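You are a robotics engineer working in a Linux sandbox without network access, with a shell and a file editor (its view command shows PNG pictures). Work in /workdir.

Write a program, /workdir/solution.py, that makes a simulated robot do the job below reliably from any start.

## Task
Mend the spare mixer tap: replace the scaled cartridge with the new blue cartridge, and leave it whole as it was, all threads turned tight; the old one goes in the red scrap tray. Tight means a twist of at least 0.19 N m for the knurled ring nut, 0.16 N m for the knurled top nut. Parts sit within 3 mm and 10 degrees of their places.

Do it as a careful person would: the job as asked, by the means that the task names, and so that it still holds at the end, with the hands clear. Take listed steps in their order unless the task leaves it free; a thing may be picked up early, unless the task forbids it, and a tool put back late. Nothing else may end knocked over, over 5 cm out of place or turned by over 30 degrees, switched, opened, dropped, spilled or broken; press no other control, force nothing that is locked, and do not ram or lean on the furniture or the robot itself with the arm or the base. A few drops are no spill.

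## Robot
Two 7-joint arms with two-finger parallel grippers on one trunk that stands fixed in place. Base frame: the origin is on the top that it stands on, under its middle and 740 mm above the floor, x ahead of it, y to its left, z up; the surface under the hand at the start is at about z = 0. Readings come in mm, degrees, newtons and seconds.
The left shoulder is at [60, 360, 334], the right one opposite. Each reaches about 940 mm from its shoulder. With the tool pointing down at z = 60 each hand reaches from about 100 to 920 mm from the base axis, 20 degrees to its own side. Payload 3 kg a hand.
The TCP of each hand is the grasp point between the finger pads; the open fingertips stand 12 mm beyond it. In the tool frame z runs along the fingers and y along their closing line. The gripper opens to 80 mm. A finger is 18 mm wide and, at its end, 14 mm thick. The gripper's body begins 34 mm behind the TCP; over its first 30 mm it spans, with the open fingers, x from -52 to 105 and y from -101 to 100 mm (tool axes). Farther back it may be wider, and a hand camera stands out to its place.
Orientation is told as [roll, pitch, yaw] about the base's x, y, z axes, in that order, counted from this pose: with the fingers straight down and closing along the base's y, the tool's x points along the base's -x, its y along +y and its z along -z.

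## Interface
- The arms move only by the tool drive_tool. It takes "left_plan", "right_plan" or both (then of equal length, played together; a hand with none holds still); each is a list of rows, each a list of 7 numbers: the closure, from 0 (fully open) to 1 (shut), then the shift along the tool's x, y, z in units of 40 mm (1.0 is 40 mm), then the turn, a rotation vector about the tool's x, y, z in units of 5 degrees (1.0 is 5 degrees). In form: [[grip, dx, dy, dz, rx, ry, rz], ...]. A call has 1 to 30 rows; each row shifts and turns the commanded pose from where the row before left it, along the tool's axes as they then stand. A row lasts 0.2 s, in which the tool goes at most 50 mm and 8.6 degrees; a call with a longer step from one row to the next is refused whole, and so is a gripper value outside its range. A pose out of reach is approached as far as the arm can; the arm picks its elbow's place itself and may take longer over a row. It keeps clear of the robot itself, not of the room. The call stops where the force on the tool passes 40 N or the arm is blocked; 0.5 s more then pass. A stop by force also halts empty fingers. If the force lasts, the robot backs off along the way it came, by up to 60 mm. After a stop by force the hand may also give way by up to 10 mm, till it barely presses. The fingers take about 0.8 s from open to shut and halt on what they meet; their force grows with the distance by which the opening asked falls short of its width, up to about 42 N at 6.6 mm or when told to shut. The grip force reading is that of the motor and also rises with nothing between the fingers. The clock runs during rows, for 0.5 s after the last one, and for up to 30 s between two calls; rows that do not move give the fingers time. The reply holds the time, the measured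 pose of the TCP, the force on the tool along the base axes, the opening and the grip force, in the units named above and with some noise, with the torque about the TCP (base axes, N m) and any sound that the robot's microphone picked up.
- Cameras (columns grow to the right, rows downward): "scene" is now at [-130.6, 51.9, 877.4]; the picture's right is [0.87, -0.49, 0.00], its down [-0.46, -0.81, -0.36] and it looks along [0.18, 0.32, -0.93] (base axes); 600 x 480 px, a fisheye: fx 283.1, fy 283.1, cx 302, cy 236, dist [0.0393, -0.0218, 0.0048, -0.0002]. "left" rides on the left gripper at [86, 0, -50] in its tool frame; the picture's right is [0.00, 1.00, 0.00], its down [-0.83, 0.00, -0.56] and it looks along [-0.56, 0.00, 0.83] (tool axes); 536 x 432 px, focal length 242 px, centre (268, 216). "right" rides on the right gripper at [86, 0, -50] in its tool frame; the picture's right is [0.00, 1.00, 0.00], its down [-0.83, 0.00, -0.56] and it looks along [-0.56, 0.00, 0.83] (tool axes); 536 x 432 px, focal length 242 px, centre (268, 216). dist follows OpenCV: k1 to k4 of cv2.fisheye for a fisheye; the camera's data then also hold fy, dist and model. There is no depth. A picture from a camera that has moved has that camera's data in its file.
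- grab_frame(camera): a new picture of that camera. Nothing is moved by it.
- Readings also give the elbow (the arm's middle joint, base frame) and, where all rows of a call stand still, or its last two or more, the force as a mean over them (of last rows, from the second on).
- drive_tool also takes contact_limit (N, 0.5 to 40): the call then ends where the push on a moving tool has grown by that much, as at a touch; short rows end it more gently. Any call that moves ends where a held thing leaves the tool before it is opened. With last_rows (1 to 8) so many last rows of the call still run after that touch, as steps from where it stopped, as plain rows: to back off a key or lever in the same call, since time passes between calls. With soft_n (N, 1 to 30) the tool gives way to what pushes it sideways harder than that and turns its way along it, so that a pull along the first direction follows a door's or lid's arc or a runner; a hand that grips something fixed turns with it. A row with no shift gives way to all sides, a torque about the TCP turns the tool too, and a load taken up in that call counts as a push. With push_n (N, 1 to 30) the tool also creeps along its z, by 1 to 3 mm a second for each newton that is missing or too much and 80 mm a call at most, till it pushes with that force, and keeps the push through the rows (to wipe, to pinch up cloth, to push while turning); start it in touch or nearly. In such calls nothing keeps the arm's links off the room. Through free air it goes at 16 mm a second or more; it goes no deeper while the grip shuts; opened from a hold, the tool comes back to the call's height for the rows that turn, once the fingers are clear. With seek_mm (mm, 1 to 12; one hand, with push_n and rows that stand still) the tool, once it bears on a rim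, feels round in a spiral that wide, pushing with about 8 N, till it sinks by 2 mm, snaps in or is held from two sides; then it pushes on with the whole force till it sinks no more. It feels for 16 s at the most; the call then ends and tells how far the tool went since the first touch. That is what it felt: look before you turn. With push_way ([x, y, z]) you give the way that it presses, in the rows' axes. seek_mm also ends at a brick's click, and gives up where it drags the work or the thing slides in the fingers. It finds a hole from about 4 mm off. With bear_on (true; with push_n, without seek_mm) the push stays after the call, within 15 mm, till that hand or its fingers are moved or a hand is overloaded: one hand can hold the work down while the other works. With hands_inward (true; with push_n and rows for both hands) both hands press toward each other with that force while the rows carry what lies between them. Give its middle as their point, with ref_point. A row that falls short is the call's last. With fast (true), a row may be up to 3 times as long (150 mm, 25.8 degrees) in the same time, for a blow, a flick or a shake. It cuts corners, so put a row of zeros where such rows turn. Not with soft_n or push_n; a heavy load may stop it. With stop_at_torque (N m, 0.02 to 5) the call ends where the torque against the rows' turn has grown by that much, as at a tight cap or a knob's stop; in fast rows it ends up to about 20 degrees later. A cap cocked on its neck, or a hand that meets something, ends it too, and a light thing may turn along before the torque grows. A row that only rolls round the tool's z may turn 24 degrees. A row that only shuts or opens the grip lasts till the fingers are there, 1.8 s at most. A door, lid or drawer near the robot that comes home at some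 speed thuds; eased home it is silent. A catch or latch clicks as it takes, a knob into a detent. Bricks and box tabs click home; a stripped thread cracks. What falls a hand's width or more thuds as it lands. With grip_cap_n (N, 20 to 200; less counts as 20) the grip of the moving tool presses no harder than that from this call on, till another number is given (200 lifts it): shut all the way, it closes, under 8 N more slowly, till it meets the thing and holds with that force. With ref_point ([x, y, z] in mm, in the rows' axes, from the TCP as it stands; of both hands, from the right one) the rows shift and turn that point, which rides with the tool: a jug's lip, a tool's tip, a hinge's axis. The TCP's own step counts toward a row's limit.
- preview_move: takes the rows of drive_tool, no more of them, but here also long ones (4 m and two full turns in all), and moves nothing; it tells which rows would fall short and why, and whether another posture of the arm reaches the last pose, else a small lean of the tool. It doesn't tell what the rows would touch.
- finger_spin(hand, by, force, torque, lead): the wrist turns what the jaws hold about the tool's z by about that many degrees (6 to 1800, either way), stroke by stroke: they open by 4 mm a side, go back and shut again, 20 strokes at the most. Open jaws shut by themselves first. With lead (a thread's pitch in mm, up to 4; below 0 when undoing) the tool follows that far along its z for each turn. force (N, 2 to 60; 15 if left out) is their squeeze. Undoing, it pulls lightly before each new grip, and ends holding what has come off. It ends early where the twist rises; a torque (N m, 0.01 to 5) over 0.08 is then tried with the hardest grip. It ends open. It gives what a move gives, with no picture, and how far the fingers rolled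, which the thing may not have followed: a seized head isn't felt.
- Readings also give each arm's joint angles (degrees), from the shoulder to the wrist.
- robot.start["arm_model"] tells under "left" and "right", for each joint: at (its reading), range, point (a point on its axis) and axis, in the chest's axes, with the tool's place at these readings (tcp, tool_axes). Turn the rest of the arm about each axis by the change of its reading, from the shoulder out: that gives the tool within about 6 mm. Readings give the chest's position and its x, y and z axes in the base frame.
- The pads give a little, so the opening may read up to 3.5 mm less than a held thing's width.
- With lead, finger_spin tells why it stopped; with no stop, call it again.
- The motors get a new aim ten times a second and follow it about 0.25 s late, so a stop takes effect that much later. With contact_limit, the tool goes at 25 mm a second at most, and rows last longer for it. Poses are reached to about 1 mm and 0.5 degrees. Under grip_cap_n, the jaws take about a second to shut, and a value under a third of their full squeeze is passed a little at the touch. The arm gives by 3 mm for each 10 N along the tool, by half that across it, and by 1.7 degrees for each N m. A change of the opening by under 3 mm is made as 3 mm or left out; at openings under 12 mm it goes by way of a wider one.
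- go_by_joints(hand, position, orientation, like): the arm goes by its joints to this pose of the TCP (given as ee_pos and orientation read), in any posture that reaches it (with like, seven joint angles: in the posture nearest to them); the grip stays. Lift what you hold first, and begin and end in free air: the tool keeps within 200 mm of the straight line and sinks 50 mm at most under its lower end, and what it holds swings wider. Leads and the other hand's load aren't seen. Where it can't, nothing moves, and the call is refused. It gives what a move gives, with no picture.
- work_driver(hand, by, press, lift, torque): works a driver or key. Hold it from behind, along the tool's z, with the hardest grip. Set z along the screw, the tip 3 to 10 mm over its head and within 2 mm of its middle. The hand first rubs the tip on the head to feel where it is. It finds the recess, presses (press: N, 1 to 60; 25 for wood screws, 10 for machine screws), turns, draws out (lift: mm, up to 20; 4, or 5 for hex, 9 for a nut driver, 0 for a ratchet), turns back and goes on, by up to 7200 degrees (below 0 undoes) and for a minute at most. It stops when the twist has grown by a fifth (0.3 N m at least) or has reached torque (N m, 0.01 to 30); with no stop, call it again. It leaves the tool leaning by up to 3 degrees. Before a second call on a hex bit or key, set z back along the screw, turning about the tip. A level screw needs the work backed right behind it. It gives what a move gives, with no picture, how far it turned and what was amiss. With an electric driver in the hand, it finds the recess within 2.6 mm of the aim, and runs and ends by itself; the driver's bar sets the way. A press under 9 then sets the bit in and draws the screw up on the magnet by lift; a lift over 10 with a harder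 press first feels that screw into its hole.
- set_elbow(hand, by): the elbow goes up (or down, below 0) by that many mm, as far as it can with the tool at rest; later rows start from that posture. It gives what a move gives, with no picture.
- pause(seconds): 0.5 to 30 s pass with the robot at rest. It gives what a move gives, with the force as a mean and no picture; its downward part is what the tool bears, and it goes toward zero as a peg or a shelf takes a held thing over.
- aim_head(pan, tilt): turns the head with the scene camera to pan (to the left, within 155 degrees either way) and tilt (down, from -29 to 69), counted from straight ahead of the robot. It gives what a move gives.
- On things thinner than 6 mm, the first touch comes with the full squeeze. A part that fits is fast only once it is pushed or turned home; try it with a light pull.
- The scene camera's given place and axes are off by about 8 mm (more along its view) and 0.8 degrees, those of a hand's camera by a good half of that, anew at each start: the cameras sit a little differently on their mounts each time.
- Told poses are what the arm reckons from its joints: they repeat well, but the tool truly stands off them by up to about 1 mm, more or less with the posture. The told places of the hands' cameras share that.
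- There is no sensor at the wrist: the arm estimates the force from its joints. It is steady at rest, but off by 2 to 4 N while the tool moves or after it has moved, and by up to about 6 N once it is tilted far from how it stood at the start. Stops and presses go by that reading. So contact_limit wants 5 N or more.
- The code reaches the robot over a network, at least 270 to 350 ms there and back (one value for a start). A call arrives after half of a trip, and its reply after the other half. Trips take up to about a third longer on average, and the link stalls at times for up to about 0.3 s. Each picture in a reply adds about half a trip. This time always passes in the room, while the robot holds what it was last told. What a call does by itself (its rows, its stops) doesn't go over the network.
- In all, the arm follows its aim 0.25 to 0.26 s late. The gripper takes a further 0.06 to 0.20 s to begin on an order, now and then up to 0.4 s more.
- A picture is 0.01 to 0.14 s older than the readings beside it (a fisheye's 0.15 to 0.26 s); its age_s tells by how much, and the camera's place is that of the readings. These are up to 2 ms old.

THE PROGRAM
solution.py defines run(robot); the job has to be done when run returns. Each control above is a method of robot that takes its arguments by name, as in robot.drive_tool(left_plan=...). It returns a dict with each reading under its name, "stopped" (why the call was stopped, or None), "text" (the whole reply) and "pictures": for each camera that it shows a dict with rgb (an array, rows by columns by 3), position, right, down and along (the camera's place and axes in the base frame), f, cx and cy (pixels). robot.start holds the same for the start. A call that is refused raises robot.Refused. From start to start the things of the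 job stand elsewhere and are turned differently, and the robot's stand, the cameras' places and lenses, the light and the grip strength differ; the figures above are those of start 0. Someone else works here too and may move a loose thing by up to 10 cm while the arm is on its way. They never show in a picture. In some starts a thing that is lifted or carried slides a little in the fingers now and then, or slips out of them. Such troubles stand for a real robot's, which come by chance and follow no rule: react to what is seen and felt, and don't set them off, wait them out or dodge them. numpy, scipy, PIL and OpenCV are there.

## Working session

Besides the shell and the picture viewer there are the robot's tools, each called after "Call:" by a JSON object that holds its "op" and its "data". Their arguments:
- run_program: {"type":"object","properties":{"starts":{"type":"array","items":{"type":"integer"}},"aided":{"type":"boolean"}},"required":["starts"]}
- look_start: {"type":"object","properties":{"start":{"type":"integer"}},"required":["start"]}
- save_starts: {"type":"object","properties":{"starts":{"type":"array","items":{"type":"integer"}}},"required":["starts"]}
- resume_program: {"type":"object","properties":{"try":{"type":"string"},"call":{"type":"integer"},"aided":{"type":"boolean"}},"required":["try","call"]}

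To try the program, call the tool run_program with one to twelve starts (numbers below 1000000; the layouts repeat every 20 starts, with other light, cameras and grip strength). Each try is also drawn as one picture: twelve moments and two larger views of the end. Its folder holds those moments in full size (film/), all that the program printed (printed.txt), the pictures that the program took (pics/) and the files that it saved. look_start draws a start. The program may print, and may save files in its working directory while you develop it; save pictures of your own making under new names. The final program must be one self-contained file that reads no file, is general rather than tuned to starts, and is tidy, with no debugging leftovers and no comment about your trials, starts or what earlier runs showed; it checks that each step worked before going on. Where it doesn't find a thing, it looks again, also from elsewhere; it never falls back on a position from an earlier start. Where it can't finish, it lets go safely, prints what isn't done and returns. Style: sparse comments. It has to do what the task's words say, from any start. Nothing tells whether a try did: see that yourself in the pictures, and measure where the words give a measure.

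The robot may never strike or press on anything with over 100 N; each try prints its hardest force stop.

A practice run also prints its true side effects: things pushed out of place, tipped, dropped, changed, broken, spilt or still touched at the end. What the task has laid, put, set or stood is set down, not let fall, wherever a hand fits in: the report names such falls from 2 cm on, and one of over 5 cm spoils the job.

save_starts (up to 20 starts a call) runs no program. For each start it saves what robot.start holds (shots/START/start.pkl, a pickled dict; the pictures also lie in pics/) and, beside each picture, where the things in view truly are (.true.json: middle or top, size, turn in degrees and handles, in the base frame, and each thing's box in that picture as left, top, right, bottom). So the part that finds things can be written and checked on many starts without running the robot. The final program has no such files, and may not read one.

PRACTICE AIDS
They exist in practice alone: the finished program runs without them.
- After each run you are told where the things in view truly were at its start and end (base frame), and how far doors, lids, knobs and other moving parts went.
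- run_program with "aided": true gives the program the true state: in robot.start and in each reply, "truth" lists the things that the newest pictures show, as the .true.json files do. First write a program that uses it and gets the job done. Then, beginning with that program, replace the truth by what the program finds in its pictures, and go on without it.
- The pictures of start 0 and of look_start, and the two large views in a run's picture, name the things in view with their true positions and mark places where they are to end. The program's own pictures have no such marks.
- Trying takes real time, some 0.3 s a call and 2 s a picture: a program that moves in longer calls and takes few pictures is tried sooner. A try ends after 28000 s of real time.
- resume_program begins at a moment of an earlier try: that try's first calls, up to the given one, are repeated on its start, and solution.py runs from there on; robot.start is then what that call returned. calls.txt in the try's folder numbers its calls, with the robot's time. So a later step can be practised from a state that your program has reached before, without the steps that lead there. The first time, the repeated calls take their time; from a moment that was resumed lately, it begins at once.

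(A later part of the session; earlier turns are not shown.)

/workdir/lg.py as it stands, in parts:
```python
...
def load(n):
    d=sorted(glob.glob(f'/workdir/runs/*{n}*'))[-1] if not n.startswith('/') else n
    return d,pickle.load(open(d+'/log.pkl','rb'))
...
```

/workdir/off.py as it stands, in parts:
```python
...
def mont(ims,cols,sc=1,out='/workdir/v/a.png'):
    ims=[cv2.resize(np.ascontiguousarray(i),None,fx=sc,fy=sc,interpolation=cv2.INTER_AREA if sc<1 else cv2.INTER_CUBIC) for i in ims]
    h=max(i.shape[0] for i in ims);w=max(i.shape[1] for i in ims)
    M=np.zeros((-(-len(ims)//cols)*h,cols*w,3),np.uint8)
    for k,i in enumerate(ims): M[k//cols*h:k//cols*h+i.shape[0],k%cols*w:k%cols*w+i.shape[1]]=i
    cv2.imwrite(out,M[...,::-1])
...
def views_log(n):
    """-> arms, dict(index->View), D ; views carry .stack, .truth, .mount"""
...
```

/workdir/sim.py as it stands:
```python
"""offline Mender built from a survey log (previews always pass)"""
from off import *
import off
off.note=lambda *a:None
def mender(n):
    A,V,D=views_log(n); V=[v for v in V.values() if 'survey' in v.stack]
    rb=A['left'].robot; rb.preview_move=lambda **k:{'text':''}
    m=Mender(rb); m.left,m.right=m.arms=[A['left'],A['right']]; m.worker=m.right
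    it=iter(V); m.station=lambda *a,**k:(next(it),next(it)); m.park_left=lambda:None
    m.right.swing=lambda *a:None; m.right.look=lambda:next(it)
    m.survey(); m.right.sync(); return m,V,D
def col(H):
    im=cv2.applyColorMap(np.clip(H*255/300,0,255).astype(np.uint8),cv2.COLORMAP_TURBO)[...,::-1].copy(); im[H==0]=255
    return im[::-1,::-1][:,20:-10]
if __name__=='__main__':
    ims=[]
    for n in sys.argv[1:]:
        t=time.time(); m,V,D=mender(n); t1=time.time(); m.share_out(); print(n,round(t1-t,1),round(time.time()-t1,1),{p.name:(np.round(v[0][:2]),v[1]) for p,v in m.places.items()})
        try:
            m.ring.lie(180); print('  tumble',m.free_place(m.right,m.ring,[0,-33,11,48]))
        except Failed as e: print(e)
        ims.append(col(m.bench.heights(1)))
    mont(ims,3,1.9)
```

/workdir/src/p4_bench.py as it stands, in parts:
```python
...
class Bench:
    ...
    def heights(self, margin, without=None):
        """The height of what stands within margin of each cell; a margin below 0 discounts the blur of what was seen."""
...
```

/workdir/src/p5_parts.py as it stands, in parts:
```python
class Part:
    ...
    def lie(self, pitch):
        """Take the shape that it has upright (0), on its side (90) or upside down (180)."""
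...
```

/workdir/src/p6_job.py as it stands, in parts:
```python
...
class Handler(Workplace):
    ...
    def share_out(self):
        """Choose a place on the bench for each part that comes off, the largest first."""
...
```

```bash
cd /workdir; python3 nts.py 034 190
```

```text
== 034_start103
  261 lower new cartridge h27.9 d[ 0.7 -0.4] F[-1.8 0.5 -1.7] 
  262 seek new cartridge h-0.3 d[ 1.6 -0.5] F[-0.7 -0.2 0.6] went: [1.3, -0.4, 0.0] | : it sank and bears again, or is held from two sides; the commanded pose is now the measured one
  T 3 3 3 3
== 034_start108
  153 go False right hand out of reach, approached as far as the arm can: row 2 (row 2: joint 4 at its end (1 is at the shoulder); short by 12.0 mm and 0.0 degrees)
  158 go True right hand out of reach, approached as far as the arm can: row 1 (row 1: joint 4 at its end (1 is at the shoulder); short by 42.0 mm and 2.0 degrees)
  167 go True 
  307 go False right hand out of reach, approached as far as the arm can: row 3 (row 3: the arm would meet the robot's body; short by 30.0 mm and 0.0 degrees)
  312 go True right hand out of reach, approached as far as the arm can: row 1 (row 1: the arm would meet the robot's body; short by 46.0 mm and 3.0 degrees)
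  319 go True 
  325 go True 
  516 spy lever v1 1.31p0e[-2.2 -0.2] 0.49p0e[ 18.3 -29.5] 0.47p0e[-94.5 -52.8] moved92 tilt0
  524 go True right hand out of reach, approached as far as the arm can: row 3 (row 3: the arm is stretched; short by 7.0 mm and 0.0 degrees)
  531 go False the left upper arm leant on something, up to 46 N | stopped in row 2 (left hand): the arm was blocked (upper arm on the other arm); the commanded pose
  537 go False right hand out of reach, approached as far as the arm can: row 3 (row 3: the arm would meet the other arm; short by 19.0 mm and 0.0 degrees)
  579 lower lever h14.1 d[ 0.7 -0.6] F[0.3 3. 0.2] 
  580 seek lever h0.6 d[ 0.7 -0.7] F[ 0.6 2.9 -0.5] went: [-0.3, -0.2, -13.1] | : it sank and bears again, or is held from two sides; the commanded pose is now the measured one
  T 3 3 3 3
== 034_start111
  219 carry old cartridge r at[279.9 286.4 131.9] lean0 w24.8 inhand[ 0.8 -1. 14.9] tilt2 
  221 down old cartridge 2.5
  384 hold lever r at[408.7 40.3 15. ] lean-0 w37.4 inhand[-1.4 -0.7 7. ] tilt0 
  428 hold top nut r at[438.5 190.3 13.7] lean0 w22.7 inhand[-1.7 0.2 5.7] tilt0 
  T 3 3 3 3
== /034_start87
  220 hold old cartridge l at[281.9 345.4 120. ] lean30 w24.6 inhand[-6.2 -0.5 11.5] tilt0 
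  279 go True 
  T 3 3 3 3
== /034_start90
  236 draw_out new cartridge [62. 9.5] [20 15 10 5] [330. 80. 49.]
  243 spy new cartridge v1 moved1 tilt0
  243 choice new cartridge [20 15 10 5] None
  258 draw_out new cartridge [62. 9.5] [20 15 10 5] [330. 80. 49.]
  266 spy new cartridge v1 moved1 tilt0
  266 choice new cartridge [20 15 10 5] None
  281 draw_out new cartridge [62. 9.5] [20 15 10 5] [330. 80. 49.]
  289 spy new cartridge v1 moved1 tilt0
  289 choice new cartridge [20 15 10 5] None
  304 draw_out new cartridge [62. 9.5] [20 15 10 5] [330. 80. 49.]
  312 spy new cartridge v1 moved1 tilt0
  312 choice new cartridge [20 15 10 5] None
  327 draw_out new cartridge [62. 9.5] [20 15 10 5] [330. 80. 49.]
  335 spy new cartridge v1 moved1 tilt0
  335 choice new cartridge [20 15 10 5] None
  350 draw_out new cartridge [62. 9.5] [20 15 10 5] [330. 80. 49.]
  358 spy new cartridge v1 moved1 tilt0
  358 choice new cartridge [20 15 10 5] None
  373 draw_out new cartridge [62. 9.5] [20 15 10 5] [330. 80. 49.]
  381 spy new cartridge v1 moved1 tilt0
  381 choice new cartridge [20 15 10 5] None
  396 draw_out new cartridge [62. 9.5] [20 15 10 5] [330. 80. 49.]
  404 spy new cartridge v1 moved1 tilt0
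  404 choice new cartridge [20 15 10 5] None
  419 draw_out new cartridge [62. 9.5] [20 15 10 5] [330. 80. 49.]
  427 spy new cartridge v1 moved1 tilt0
  427 choice new cartridge [20 15 10 5] None
  442 draw_out new cartridge [62. 9.5] [20 15 10 5] [330. 80. 49.]
  450 spy new cartridge v1 moved1 tilt0
  450 choice new cartridge [20 15 10 5] None
  T 
== /034_start94
  294 carry ring nut r at[282.6 44.6 169.7] lean-0 w46.0 inhand[0.7 0. 6.7] tilt0 
  T 3 3 3 3
== /034_start96
  120 down top nut 2.2
  170 go True 
  267 draw_out new cartridge [62. 9.5] [20 15 10 5] [190. 100. 49.]
  275 choice new cartridge [20 15 10 5] None
  289 draw_out new cartridge [62. 9.5] [20 15 10 5] [190. 100. 49.]
  297 choice new cartridge [20 15 10 5] None
  311 draw_out new cartridge [62. 9.5] [20 15 10 5] [190. 100. 49.]
  319 choice new cartridge [20 15 10 5] None
  333 draw_out new cartridge [62. 9.5] [20 15 10 5] [190. 100. 49.]
  341 choice new cartridge [20 15 10 5] None
  355 draw_out new cartridge [62. 9.5] [20 15 10 5] [190. 100. 49.]
  363 choice new cartridge [20 15 10 5] None
  377 draw_out new cartridge [62. 9.5] [20 15 10 5] [190. 100. 49.]
  385 choice new cartridge [20 15 10 5] None
  399 draw_out new cartridge [62. 9.5] [20 15 10 5] [190. 100. 49.]
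  407 choice new cartridge [20 15 10 5] None
  421 draw_out new cartridge [62. 9.5] [20 15 10 5] [190. 100. 49.]
  429 choice new cartridge [20 15 10 5] None
  446 draw_out new cartridge [62. 9.5] [20 15 10 5] [190. 100. 49.]
  454 choice new cartridge [20 15 10 5] None
  468 draw_out new cartridge [62. 9.5] [20 15 10 5] [190. 100. 49.]
  476 choice new cartridge [20 15 10 5] None
  T 
== /034_start99
  138 carry lever r at[150.5 70. 73.5] lean-0 w37.2 inhand[ 0.2 -0.3 11.5] tilt9 
  343 dropped dome r at[311.9 45.7 179.6] lean0 w11.4 inhand[-61.5 34.7 165.5] tilt0 heard: thud | stopped in row 13 (right hand): the held thing left the tool; the commanded pose is now the m
  357 spy dome v1 1.26p0e[-0.1 0.6] 1.08p180e[-4.8 2. ] 0.61p90e[-63.9 -20.6] moved70 tilt0
  474 carry top nut r at[281.9 45.1 169. ] lean-1 w22.8 inhand[ 0. -0.1 10. ] tilt0 
  475 lower top nut h2.9 d[-0.1 0.2] F[-2.5 0.8 3.1] 
  476 seek top nut h3.0 d[-0.1 0.1] F[-1.3 1.4 2.7] went: [0.0, -0.1, 0.1] | : it sank and bears again, or is held from two sides; the commanded pose is now the measured one
  478 lower top nut h3.1 d[-0.1 0.2] F[-2. -0.6 2.7] 
  485 carry top nut r at[169.2 70.2 75.4] lean-1 w22.4 inhand[-0.6 0.1 11.4] tilt0 
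  487 down top nut 3.7
  T 3 3 3 3
```

```bash
cd /workdir; python3 lg.py 034_start96 267 277 | cut -c1-220; sed -n '/^274\|^275/p' runs/034_start96/notes.txt | cut -c1-200; echo;  python3 lg.py 034_start108 143 175 | cut -c1-200 | sed 's/^\([0-9]*\) prev.*\(..\)$/\1\2/' | tr '\n' '\n'; echo; python3 lg.py 034_start108 297 330 | cut -c1-170 | sed 's/^\([0-9]*\) prev.*\(..\)$/\1\2/' | grep -v '^[0-9]*\(ok\|NO\)$'; echo; python3 lg.py 034_start108 512 545 | cut -c1-170 | sed 's/^\([0-9]*\) prev.*\(..\)$/\1\2/'| grep -v '^[0-9]*\(ok\|NO\)$'
python3 - <<'E'
from off import *
A,V,D=views_log('034_start90'); a=V[242].rgb
A,V,D=views_log('034_start96'); b=[v for v in V.values() if 'pick' in v.stack][0].rgb
mont([a,b],2,1.3)
E
```

```text
267 458s r e:new cartridge/draw_out:new cartridge/pick:new cartridge/open [378.1  67.8 149.7] y92 w25.1 F[-1  0  0] T0.02 
268 prev tridge/draw_out:new cartridge/pick:new cartridge/go/course/can ok
269 461s r  cartridge/draw_out:new cartridge/pick:new cartridge/go/follow [380.5 -18.8 125.1] y144 w25.1 F[-2 -1  3] T0.29 
270 462s r  cartridge/draw_out:new cartridge/pick:new cartridge/go/follow [380.6 -18.6 121.8] y144 w25.1 F[-3  0  4] T0.30 
271 463s r e:new cartridge/draw_out:new cartridge/pick:new cartridge/look [380.5 -18.6 122. ] y144 w25.1 F[-3  0  4] T0.30 
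272 LOOK e:new cartridge/draw_out:new cartridge/pick:new cartridge/look new[380 -20  36]y-36t0 lev[281 233   8]y46t0 dome[148  59  14]y165t0 nut[280 331   8]y-44t0 tray[151 208  13]y8t0
273 468s r new cartridge/pick:new cartridge/seize:new cartridge/feel/move [381.6 -18.9  62.3] y144 w25.1 F[-1  1  5] T0.07 STOP stopped in row 15 (right hand): the force on the tool changed by as much as was asked; the c
274 469s r _out:new cartridge/pick:new cartridge/seize:new cartridge/move [378.1 -18.5 122.8] y144 w25.1 F[-2 -1  3] T0.16 
275 471s r artridge/take:new cartridge/search:new cartridge/views_of/open [378.2 -18.2 122.5] y144 w79.4 F[-2  0  3] T0.18 
276 prev new cartridge/search:new cartridge/views_of/reaches/course/can ok
275 choice new cartridge [20 15 10  5] None

143NO
144NO
145NO
146ok
147ok
148 225s r remove:lever/lay_aside:lever/go/follow [260.6 400.1  98.4] y150 w37.4 F[ 0  0 -3] T0.00 
149 227s r remove:lever/lay_aside:lever/go/straighten/move [259.7 399.6 148. ] y150 w37.4 F[ 1  1 -2] T0.01 
150 228s r remove:lever/lay_aside:lever/go/straighten/move [259.9 399.9 268.1] y150 w37.4 F[ 0  0 -3] T0.07 
151 230s r remove:lever/lay_aside:lever/go/straighten/move [259.7 397.7 314.9] y150 w37.4 F[ 2  3 -2] T0.02 
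152 232s r remove:lever/lay_aside:lever/go/follow [260.2 401.2 230.2] y150 w37.4 F[-2  0 -3] T0.01 right hand out of reach, approached as far as the arm can: row 2 (row 2: joint 4 at its end (1 is at 
153 233s r remove:lever/lay_aside:lever/go/retrace/follow [260.8 400.9 226.5] y150 w37.4 F[ 1  1 -3] T0.08 right hand out of reach, approached as far as the arm can: row 1 (row 1: joint 4 at its end (
154NO
155NO
156NO
157NO
158NO
159NO
160NO
161ok
162 237s r remove:lever/lay_aside:lever/go/make_room/follow [260.2 401.  266.2] y150 w37.4 F[ 1  1 -3] T0.02 
163NO
164NO
165NO
166NO
167ok
168 241s r remove:lever/lay_aside:lever/go/make_room/follow [291.6 327.3 296.1] y150 w37.4 F[ 0  0 -1] T0.07 
169 243s r remove:lever/lay_aside:lever/go/straighten/take_posture [292.5 327.  296.7] y150 w37.4 F[-1  2 -3] T-0.12 
170ok
171 247s r remove:lever/lay_aside:lever/go/follow [260.3 399.8 185.3] y150 w37.4 F[ 1  2 -2] T-0.02 
172 go_by_joints remove:lever/lay_aside:lever/go/straighten/take_posture refused
173 248s r remove:lever/lay_aside:lever/go/straighten/move [259.1 399.8 245. ] y150 w37.4 F[-1  2 -4] T-0.06 
174 251s r remove:lever/lay_aside:lever/go/straighten/take_posture [259.7 399.7 245.6] y150 w37.4 F[ 2  1 -3] T0.00 

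297 LOOK artridge/take:new cartridge/search:new cartridge/views_of/look new[103 178  36]y-69t0 lev[227 420   8]y-30t0 ring[312 360   8]y-89t0 dome[ 21 140  14]y175t0 nut[
300 480s r dge/take:new cartridge/search:new cartridge/views_of/go/follow [ 80.6  94.7 149.8] y-105 w79.9 F[1 0 0] T0.10 
301 go_by_joints ridge/search:new cartridge/views_of/go/straighten/take_posture refused
302 482s r new cartridge/search:new cartridge/views_of/go/straighten/move [ 81.4  95.  210.1] y-105 w79.9 F[ 0  2 -1] T0.07 
303 go_by_joints ridge/search:new cartridge/views_of/go/straighten/take_posture refused
304 483s r new cartridge/search:new cartridge/views_of/go/straighten/move [ 82.3  94.9 270.6] y-105 w79.9 F[ 2  0 -3] T0.00 
305 487s r ridge/search:new cartridge/views_of/go/straighten/take_posture [ 82.3  94.5 270.1] y-105 w79.9 F[ 0  1 -2] T-0.03 
306 490s r dge/take:new cartridge/search:new cartridge/views_of/go/follow [ 81.7  94.6 180.1] y-104 w79.9 F[-2  1  0] T0.12 right hand out of reach, approached as far as 
307 491s r :new cartridge/search:new cartridge/views_of/go/retrace/follow [ 81.9  94.6 179.9] y-105 w79.9 F[-2  1  0] T0.12 right hand out of reach, approached as far as 
313 494s r ew cartridge/search:new cartridge/views_of/go/make_room/follow [159.   74.8 210.2] y-104 w79.9 F[ 3  1 -1] T0.06 
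314 497s r ridge/search:new cartridge/views_of/go/straighten/take_posture [159.1  74.9 209.6] y-104 w79.9 F[ 0  0 -1] T0.03 
320 500s r ew cartridge/search:new cartridge/views_of/go/make_room/follow [237.8  54.7 239.2] y-104 w79.9 F[ 0  1 -1] T0.06 
326 503s r ew cartridge/search:new cartridge/views_of/go/make_room/follow [315.2  35.8 269.4] y-104 w79.9 F[-1  1 -1] T0.03 

512 749s r install:lever/take:lever/pick:lever/go/follow [258.6 400.2 262.7] y135 w52.9 F[ 0  1 -2] T0.03 
513 751s r install:lever/take:lever/pick:lever/go/follow [259.3 400.7  74.9] y135 w52.9 F[ 0  3 -2] T0.02 
514 752s r install:lever/take:lever/pick:lever/look [259.6 400.5  74.9] y135 w52.9 F[ 1  3 -2] T0.03 
515 LOOK install:lever/take:lever/pick:lever/look new[231  45 107]y-89t0 lev[315 396   8]y-31t0 dome[232  45 103]y95t0 nut[310 209   8]y175t0 old[230 286  40]y-45t0 tray[
516 754s r install:lever/take:lever/search:lever/views_of/open [259.5 400.5  74.8] y135 w79.9 F[ 1  3 -2] T0.02 
518 756s r tall:lever/take:lever/search:lever/views_of/go/straighten/move [258.7 400.2 195.1] y135 w79.9 F[ 0  1 -1] T-0.01 
519 758s r tall:lever/take:lever/search:lever/views_of/go/straighten/move [258.3 399.5 307.2] y135 w79.9 F[-1  1 -1] T-0.03 right hand out of reach, approached as far as 
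526 762s r all:lever/take:lever/search:lever/views_of/go/make_room/follow [289.9 325.5 307.4] y135 w79.9 F[ 0  2 -1] T0.03 
527 765s r er/take:lever/search:lever/views_of/go/straighten/take_posture [292.7 327.2 315.1] y135 w79.9 F[-2  1 -1] T0.06 
529 769s r install:lever/take:lever/search:lever/views_of/go/follow [266.7 406.2 204.6] y159 w79.9 F[0 3 0] T-0.06 
530 771s r install:lever/take:lever/search:lever/views_of/go/follow [260.8 405.  181. ] y160 w79.9 F[0 3 0] T0.08 STOP the left upper arm leant on something, up to 46 N |
531 774s r stall:lever/take:lever/search:lever/views_of/go/retrace/follow [292.5 327.2 315. ] y134 w79.9 F[-1  4 -2] T0.03 the left upper arm leant on something, up to 30
532 777s r er/take:lever/search:lever/views_of/go/straighten/take_posture [292.4 327.1 315.3] y135 w79.9 F[ 0  3 -1] T0.01 
534 781s r install:lever/take:lever/search:lever/views_of/go/follow [266.5 406.3 149.7] y159 w79.9 F[ 0  2 -1] T0.10 
535 784s r tall:lever/take:lever/search:lever/views_of/go/straighten/move [266.  403.9 268.8] y159 w79.9 F[ 1  1 -1] T0.03 
536 785s r install:lever/take:lever/search:lever/views_of/go/follow [266.7 405.9 169. ] y159 w79.9 F[-1  0 -2] T-0.02 right hand out of reach, approached as far as the ar
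537 788s r stall:lever/take:lever/search:lever/views_of/go/retrace/follow [292.  326.1 315. ] y135 w79.9 F[1 3 0] T-0.03 
538 791s r er/take:lever/search:lever/views_of/go/straighten/take_posture [292.6 326.5 315.9] y135 w79.9 F[ 0  2 -1] T-0.08 
540 794s r install:lever/take:lever/search:lever/views_of/go/follow [267.8 407.4 205.2] y159 w79.9 F[0 3 0] T-0.06 
541 797s r install:lever/take:lever/search:lever/views_of/go/follow [267.  407.3 148.9] y158 w79.9 F[ 1  0 -2] T0.02 
542 798s r install:lever/take:lever/search:lever/views_of/look [267.  407.4 149.2] y158 w79.9 F[ 1  0 -1] T0.01 
543 LOOK install:lever/take:lever/search:lever/views_of/look new[231  45 107]y-89t0 lev[315 396   8]y-31t0 dome[232  45 103]y95t0 nut[310 209   8]y175t0 old[230 286  40]y
```

View /workdir/v/a.png

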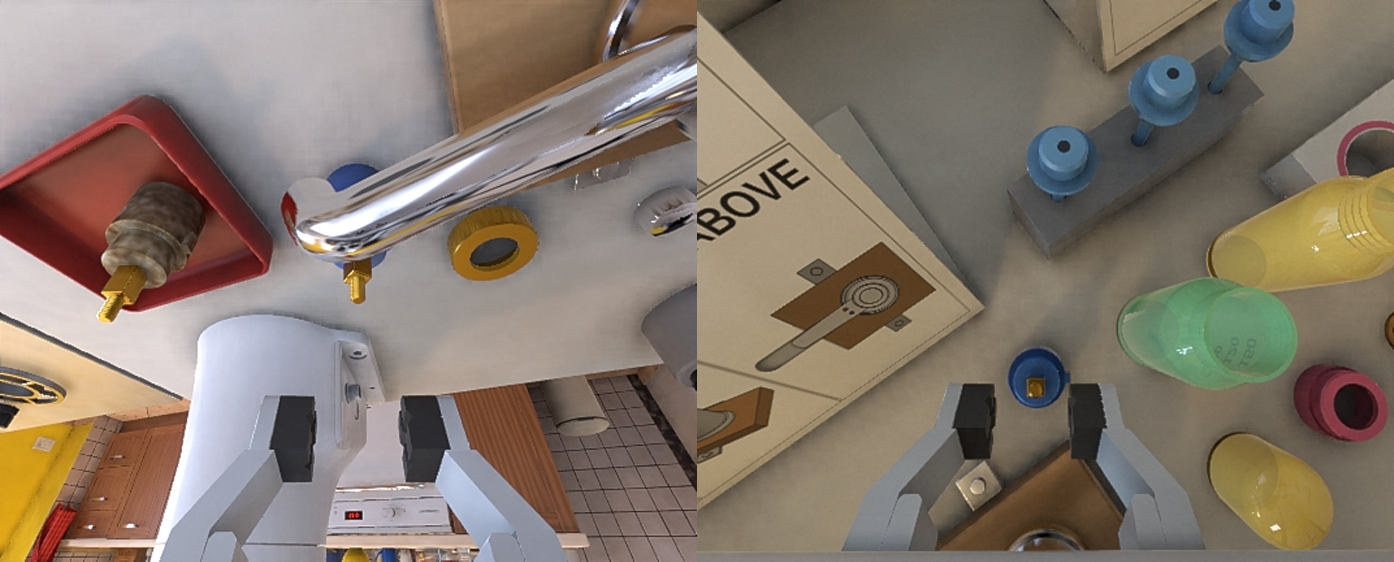

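```bash
cd /workdir
cat > t20.py <<'E'
from sim import *
ims=[]
for n in sys.argv[1:]:
    m,V,D=mender(n); H=m.bench.heights(1).copy(); 
    m.right.aim_p=np.array([300.,100,300]); m.share_out(); print(n,{p.name:(np.round(v[0][:2]),v[1]) for p,v in m.places.items()})
    im=col(m.bench.heights(1)); im=cv2.resize(im,None,fx=4,fy=4,interpolation=cv2.INTER_NEAREST)[60:,130:-260]; ims.append(im)
mont(ims,2,1)
E
python3 t20.py 034_start108 034_start96; python3 - <<'E'
from off import *
d,D=lg.load('034_start108')
for i in (148,171,513,529,530,534,541): r=D['log'][i]['reply']; print(i,r['right_ee_pos'],r['right_joint angles'],r['right_elbow'],r['left_elbow'],r['left_ee_pos'])
E
```

```text
034_start108 {'lever': (array([100., 120.]), np.int64(270)), 'dome': (array([ 20., 110.]), np.int64(255)), 'ring nut': (array([310., 360.]), np.int64(0)), 'top nut': (array([310., 210.]), np.int64(0))}
034_start96 {'lever': (array([310., 260.]), np.int64(225)), 'dome': (array([150.,  60.]), np.int64(225)), 'ring nut': (array([350., 310.]), np.int64(15)), 'top nut': (array([280., 330.]), np.int64(135))}
148 [260.6, 400.1, 98.4] [53.5, 71.5, 45.1, 52.3, -45.1, 70.3, -60.2] [202.1, -70.1, 379.1] [-60.0, 468.0, 618.1] [-408.6, 753.3, 258.5]
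171 [260.3, 399.8, 185.3] [53.8, 64.5, 45.6, 51.4, -41.3, 77.0, -61.5] [196.0, -74.9, 418.1] [-60.0, 468.0, 618.1] [-408.6, 753.2, 258.4]
513 [259.3, 400.7, 74.9] [50.2, 79.0, 57.4, 50.4, -59.9, 73.3, -41.8] [211.0, -71.0, 351.0] [-60.1, 468.8, 618.1] [-408.5, 753.1, 258.4]
529 [266.7, 406.2, 204.6] [60.7, 63.0, 33.5, 44.2, -30.2, 78.9, -74.8] [173.1, -64.9, 415.9] [-60.0, 469.1, 618.0] [-408.6, 753.2, 258.5]
530 [260.8, 405.0, 181.0] [53.2, 72.5, 59.3, 43.6, -55.8, 84.2, -69.6] [191.0, -66.2, 389.0] [-60.0, 469.1, 618.0] [-408.7, 752.8, 258.4]
534 [266.5, 406.3, 149.7] [50.0, 80.2, 72.3, 44.0, -70.3, 85.3, -67.5] [203.2, -68.0, 363.0] [-60.0, 469.1, 618.0] [-408.7, 753.0, 258.3]
541 [267.0, 407.3, 148.9] [49.2, 81.6, 75.3, 44.5, -73.6, 85.7, -66.4] [205.9, -69.0, 360.0] [-60.0, 469.1, 618.0] [-408.7, 752.9, 258.4]
```

View /workdir/v/a.png

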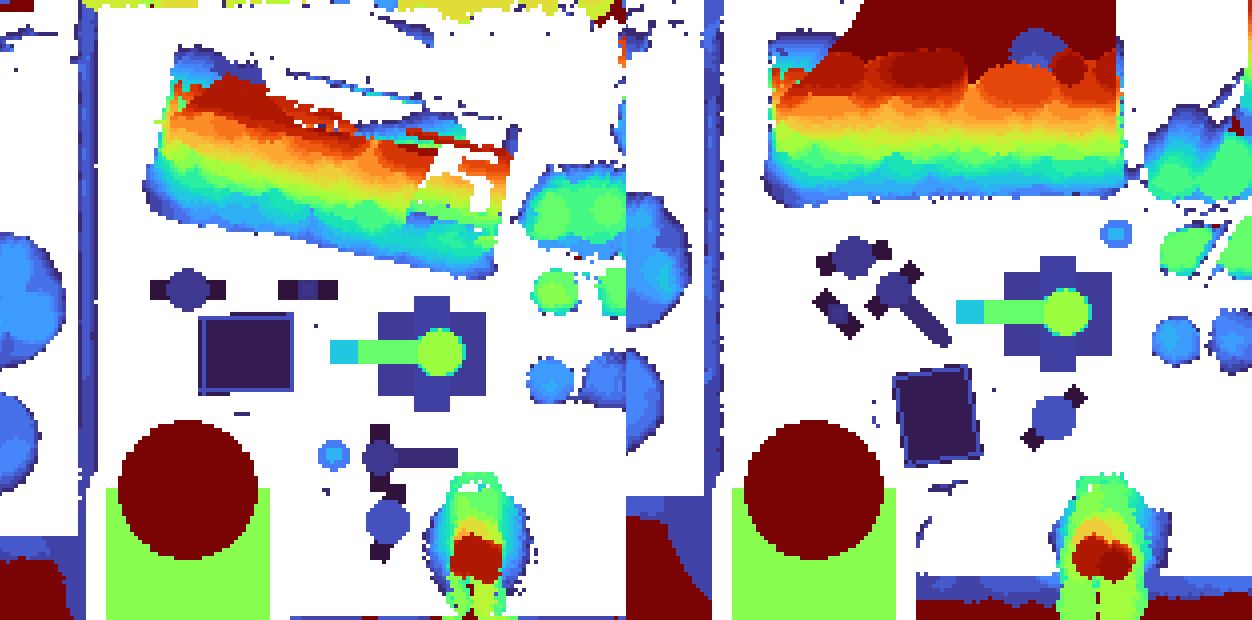

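```bash
cd /workdir && cat b.sh && wc -l src/*.py && cat ed.py && cat src/p1_arm.py
```

```text
#!/bin/bash
cd /workdir; ./mk.sh $(cd src; ls p[0-9]*.py) "$@"
     8 src/dev0.py
    38 src/dev1.py
    39 src/dev2.py
   270 src/p1_arm.py
    97 src/p2_view.py
   269 src/p3_find.py
   120 src/p4_bench.py
    57 src/p5_parts.py
   913 src/p6_job.py
    38 src/x1.py
    25 src/x2.py
     9 src/x3.py
    10 src/x4.py
    51 src/x5.py
    42 src/x6.py
    34 src/x7.py
  2020 total
def sub(f,a,b):
    f='/workdir/src/'+f; s=open(f).read(); assert s.count(a)==1,(f,a,s.count(a)); open(f,'w').write(s.replace(a,b))
def cut(f,a,b,new):
    f='/workdir/src/'+f; s=open(f).read(); assert s.count(a)==1,(f,a,s.count(a)); i=s.index(a); j=s.index(b,i+1); open(f,'w').write(s[:i]+new+s[j:])
"""Mend the mixer tap: take it apart, swap the cartridge, and screw it together again."""
from contextlib import suppress
from functools import partial
from itertools import islice

import cv2
import numpy as np
from scipy import ndimage
from scipy.signal import fftconvolve
from scipy.spatial import cKDTree
from scipy.spatial.transform import Rotation

X, Y, Z = np.eye(3)
FLIP = np.diag([-1.0, 1.0, -1.0])


class Failed(Exception):
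    """A step that could not be done."""


class Unreached(Failed):
    """The arm was stopped on its way."""


class Dropped(Failed):
    """The held part has left the fingers."""


def rot(vector):
    """Rotation matrix of a rotation vector in degrees."""
    return cv2.Rodrigues(np.radians(np.asarray(vector, float)))[0]


def rotvec(matrix):
    return Rotation.from_matrix(matrix).as_rotvec(degrees=True)


def tool(yaw, lean=0.0):
    """Tool axes: fingers down, leant about the closing line (camera up), then turned."""
    return rot(Z * yaw) @ rot(Y * lean) @ FLIP


def wrap(angle, period=360.0):
    return (angle + period / 2) % period - period / 2


def bearing(vector):
    return float(np.degrees(np.arctan2(vector[1], vector[0])))


def heading(angle):
    return np.array([np.cos(np.radians(angle)), np.sin(np.radians(angle)), 0.0])


def unit(vector):
    return vector / np.linalg.norm(vector, axis=-1, keepdims=True)


def at(point, z):
    return np.array([point[0], point[1], z], float)


def gap(a, b):
    return float(np.hypot(a[0] - b[0], a[1] - b[1]))


class Arm:
    """One arm: its readings, its commanded pose, its kinematics and its plain moves."""

    def __init__(self, robot, side):
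        self.robot, self.side = robot, side
        model = robot.start["arm_model"][side]
        self.chest = np.array(robot.start["chest position"], float)
        self.model = {key: np.array(model[key], float) for key in ("at", "range", "point", "axis", "tcp", "tool_axes")}
        self.shoulder = self.chest + self.model["point"][0]
        self.sense = np.sign(self.model["axis"][0][2])
        self.read(robot.start)
        self.sync()
        self.closure = 0.0
        self.mount = np.zeros(6)
        self.pair = [self]
        self.load = None

    def read(self, reply):
        def get(name):
            return np.array(reply[f"{self.side}_{name}"], float)
        self.reply = reply
        self.p = get("ee_pos")
        self.R = Rotation.from_euler("xyz", get("orientation"), degrees=True).as_matrix() @ FLIP
        self.force, self.torque, self.q = get("wrist_force"), get("torque"), get("joint angles")
        self.opening = float(get("opening"))
        return reply

    def sync(self):
        self.aim_p, self.aim_R = self.p.copy(), self.R.copy()

    @property
    def yaw(self):
        return bearing(self.aim_R[:, 1]) - 90

    @property
    def lean(self):
        return float(np.degrees(np.arcsin(np.clip(self.aim_R[2, 0], -1, 1))))

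    def chain(self, q):
        R, t, axes, points = np.eye(3), self.chest, [], []
        for axis, point, angle in zip(self.model["axis"], self.model["point"], q - self.model["at"]):
            axes.append(R @ axis)
            points.append(R @ point + t)
            step = rot(axis * angle)
            R, t = R @ step, t + R @ (point - step @ point)
        return R @ self.model["tcp"] + t, R @ self.model["tool_axes"].T, np.array(axes), np.array(points)

    def outline(self):
        """Points along the arm from its foot to its forearm."""
        joints = self.chain(self.q)[3]
        ends = [at(self.shoulder, 40), joints[1], joints[2], joints[3], joints[4]]
        return np.concatenate([np.linspace(a, b, 8) for a, b in zip(ends, ends[1:])])

    def forearm(self, p, R):
        """Points under the bulging end of the forearm, with the tool at one place or at each of many."""
        side = unit(np.cross(unit((p - self.shoulder) * [1, 1, 0]) - Z, R[:, 2]))
        ahead = np.cross(R[:, 2], side)
        middle = p - R[:, 2] * 210 - ahead * 88
        points = [middle + side * y + ahead * x - Z * z for y in (-70, -20, 30, 80, 130) for x, z in ((-50, 35), (0, 58), (50, 35))]
        return np.stack(points + [middle + side * y + ahead * 130 - Z * 45 for y in (-50, 0, 80)], -2)

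    def posture(self, p, yaw, lean=0.0, spare=20.0):
        """Joint angles with the elbow up for a pose, or None where it is out of reach."""
        azimuth, goal = bearing(p - self.shoulder), tool(yaw, lean)
        if gap(p - goal[:, 2] * 210, self.shoulder) > 810:
            return None
        q = np.array([azimuth * self.sense, 15, 0, 110, 0, 55, wrap(azimuth - yaw) * self.sense])
        free = [0, 1, 3, 4, 5, 6]
        for _ in range(30):
            tcp, R, axes, points = self.chain(q)
            error = np.r_[(p - tcp) / 300, cv2.Rodrigues(goal @ R.T)[0].ravel()]
            if np.abs(error).max() < 2e-3:
                low, high = self.model["range"].T
                q[6] = wrap(q[6] - (low[6] + high[6]) / 2) + (low[6] + high[6]) / 2
                room = np.minimum(q - low, high - q) - [6, 4, 0, 1.5, 6, 6, spare]
                return q if room.min() > 0 and q[3] > 35 else None
            J = np.c_[np.cross(axes, tcp - points) / 300, axes][free].T
            q[free] += np.clip(np.degrees(np.linalg.solve(J.T @ J + 1e-4 * np.eye(6), J.T @ error)), -25, 25)
        return None

    def drive(self, rows, **options):
        """Play rows; false where the robot stopped on the way."""
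        for first in range(0, len(rows), 30):
            batch = [[float(v) for v in row] for row in rows[first:first + 30]]
            self.read(self.robot.drive_tool(**{f"{self.side}_plan": batch}, **options))
            for row in batch:
                self.aim_p = self.aim_p + self.aim_R @ row[1:4] * 40
                self.aim_R = self.aim_R @ rot(np.array(row[4:]) * 5)
            if self.reply["stopped"] or "push_n" in options or np.linalg.norm(self.aim_p - self.p) > 8:
                self.sync()
            if self.load and self.opening < self.load.width / 2:
                self.load.pose, self.load.fallen, self.load = np.r_[at(self.p, 0), 0], True, None
                raise Dropped("a part slipped out of the fingers")
            if self.reply["stopped"]:
                return False
        return True

    def rows(self, poses, step=45.0):
        """Rows that lead from the commanded pose through the given ones."""
        p, R, rows = self.aim_p, self.aim_R, []
        for goal_p, goal_R in poses:
            turn, shift = rotvec(R.T @ goal_R), goal_p - p
            only_roll = np.linalg.norm(shift) < 1e-3 and np.abs(turn[:2]).max() < 0.05
            if only_roll:
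                turn[:2] = shift[:] = 0
            count = int(np.ceil(max(np.linalg.norm(shift) / step, np.linalg.norm(turn) / (23 if only_roll else 8.2)) - 1e-4))
            for i in range(count):
                rows.append([self.closure, *((R @ rot(turn * i / count)).T @ shift / count / 40), *(turn / count / 5)])
            p, R = goal_p, goal_R
        return rows

    def move(self, p, yaw=None, lean=None, step=45.0, **options):
        R = tool(self.yaw if yaw is None else yaw, self.lean if lean is None else lean)
        return self.drive(self.rows([(np.array(p, float), R)], step), **options)

    def settle(self, p, yaw=None, lean=None, first=()):
        """Go to a pose in free air, by the rows first where given, and work off what the arm lacks of it."""
        R = tool(self.yaw if yaw is None else yaw, self.lean if lean is None else lean)
        for _ in range(3):
            self.drive((first or self.rows([(p, R)])) + self.still(3))
            if np.linalg.norm(self.p - p) < 0.6 and np.linalg.norm(rotvec(self.R.T @ R)) < 0.6:
                break
            self.sync()
            first = ()

    def roll(self, angle, advance=0.0, step=23.0):
        """Rows that turn the tool about its own axis and follow a thread."""
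        count = int(abs(angle) / step) + 1
        return [[self.closure, 0, 0, advance / count / 40, 0, 0, angle / count / 5]] * count

    def feel(self, p, step=1.5, limit=6.0):
        """Go gently toward p; true where something was touched on the way."""
        return not self.move(p, step=step, contact_limit=limit)

    def push(self, rows, force, **options):
        """Play rows while pressing straight down."""
        return self.drive(rows, push_n=force, push_way=(self.aim_R.T @ -Z).tolist(), **options)

    def still(self, count=1):
        return [[self.closure, 0, 0, 0, 0, 0, 0]] * count

    def jaws(self, opening):
        """The row that opens or shuts the fingers."""
        self.closure = float(np.clip(1 - opening / 80, 0, 1))
        return self.still()

    def open(self, opening):
        self.load = None
        self.drive(self.jaws(opening))

    def can(self, poses):
        """Whether the robot expects to get through these poses, clear of itself."""
        p, R, rows = self.aim_p, self.aim_R, []
        for goal_p, goal_R in poses[:-2][::len(poses) // 26 + 1] + poses[-2:]:
            rows.append([self.closure, *map(float, R.T @ (goal_p - p) / 40), *map(float, rotvec(R.T @ goal_R) / 5)])
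            p, R = goal_p, goal_R
        return "fall short" not in self.robot.preview_move(**{f"{self.side}_plan": rows})["text"]

    def take_posture(self, q):
        p, R = self.chain(np.array(q, float))[:2]
        angles = Rotation.from_matrix(R @ FLIP).as_euler("xyz", degrees=True)
        self.read(self.robot.go_by_joints(hand=self.side, position=p.tolist(), orientation=angles.tolist(),
                                          like=[float(v) for v in q]))
        self.sync()

    def route(self, p, yaw, lean, turn_at=None):
        """Poses round the shoulder to a goal; the wrist turns at that share of the way, or else all along it."""
        q = self.posture(p, yaw, lean, spare=5)
        if q is None:
            raise Failed("a pose is out of reach")
        first, last = (np.array([bearing(end - self.shoulder), gap(end, self.shoulder), end[2]]) for end in (self.aim_p, p))
        sweep, tip = last[0] - first[0], lean - self.lean
        turn = (self.q[6] - q[6]) * self.sense
        turn += wrap(yaw - self.yaw - sweep - turn)
        count = int(max(gap(self.aim_p, p), abs(np.radians(sweep)) * last[1]) / 40) + 1
        if turn_at is None:
            shares = [(way, way) for way in np.linspace(0, 1, max(count, int(np.hypot(turn + sweep, tip) / 8) + 1) + 1)]
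        else:
            ways, split = np.linspace(0, 1, count + 1), round(turn_at * count)
            turns = np.linspace(0, 1, int(np.hypot(turn, tip) / (22 if abs(lean) + abs(tip) < 1 else 8)) + 2)
            shares = [(way, 0) for way in ways[:split]] + [(ways[split], t) for t in turns] + [(way, 1) for way in ways[split + 1:]]
        poses = []
        for way, turned in shares:
            azimuth, radius, z = first + (last - first) * way
            poses.append((at(self.shoulder + heading(azimuth) * radius, z),
                          tool(self.yaw + sweep * way + turn * turned, self.lean + tip * turned)))
        return poses

    def follow(self, poses):
        return self.drive(self.rows(poses, 49)) and np.linalg.norm(self.p - poses[-1][0]) < 4

    def retrace(self, poses):
        """Go back along the poses that the arm has just followed part of the way."""
        off = [np.linalg.norm(p - self.p) + np.linalg.norm(rotvec(self.R.T @ R)) for p, R in poses]
        self.follow(poses[:max(int(np.argmin(off)), 1)][::-1])

    def swing(self, p, yaw, lean, height):
        """Go to a pose, all the way at this height at least."""
        poses = min(self.route(p, yaw, lean), self.route(p, yaw, lean, 0), key=len)
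        return self.follow([(at(q, max(q[2], height)), R) for q, R in poses] + [(p, tool(yaw, lean))])

    def look(self):
        self.drive(self.still())
        return View(self.robot.grab_frame(camera=self.side)["pictures"][self.side], self)
```

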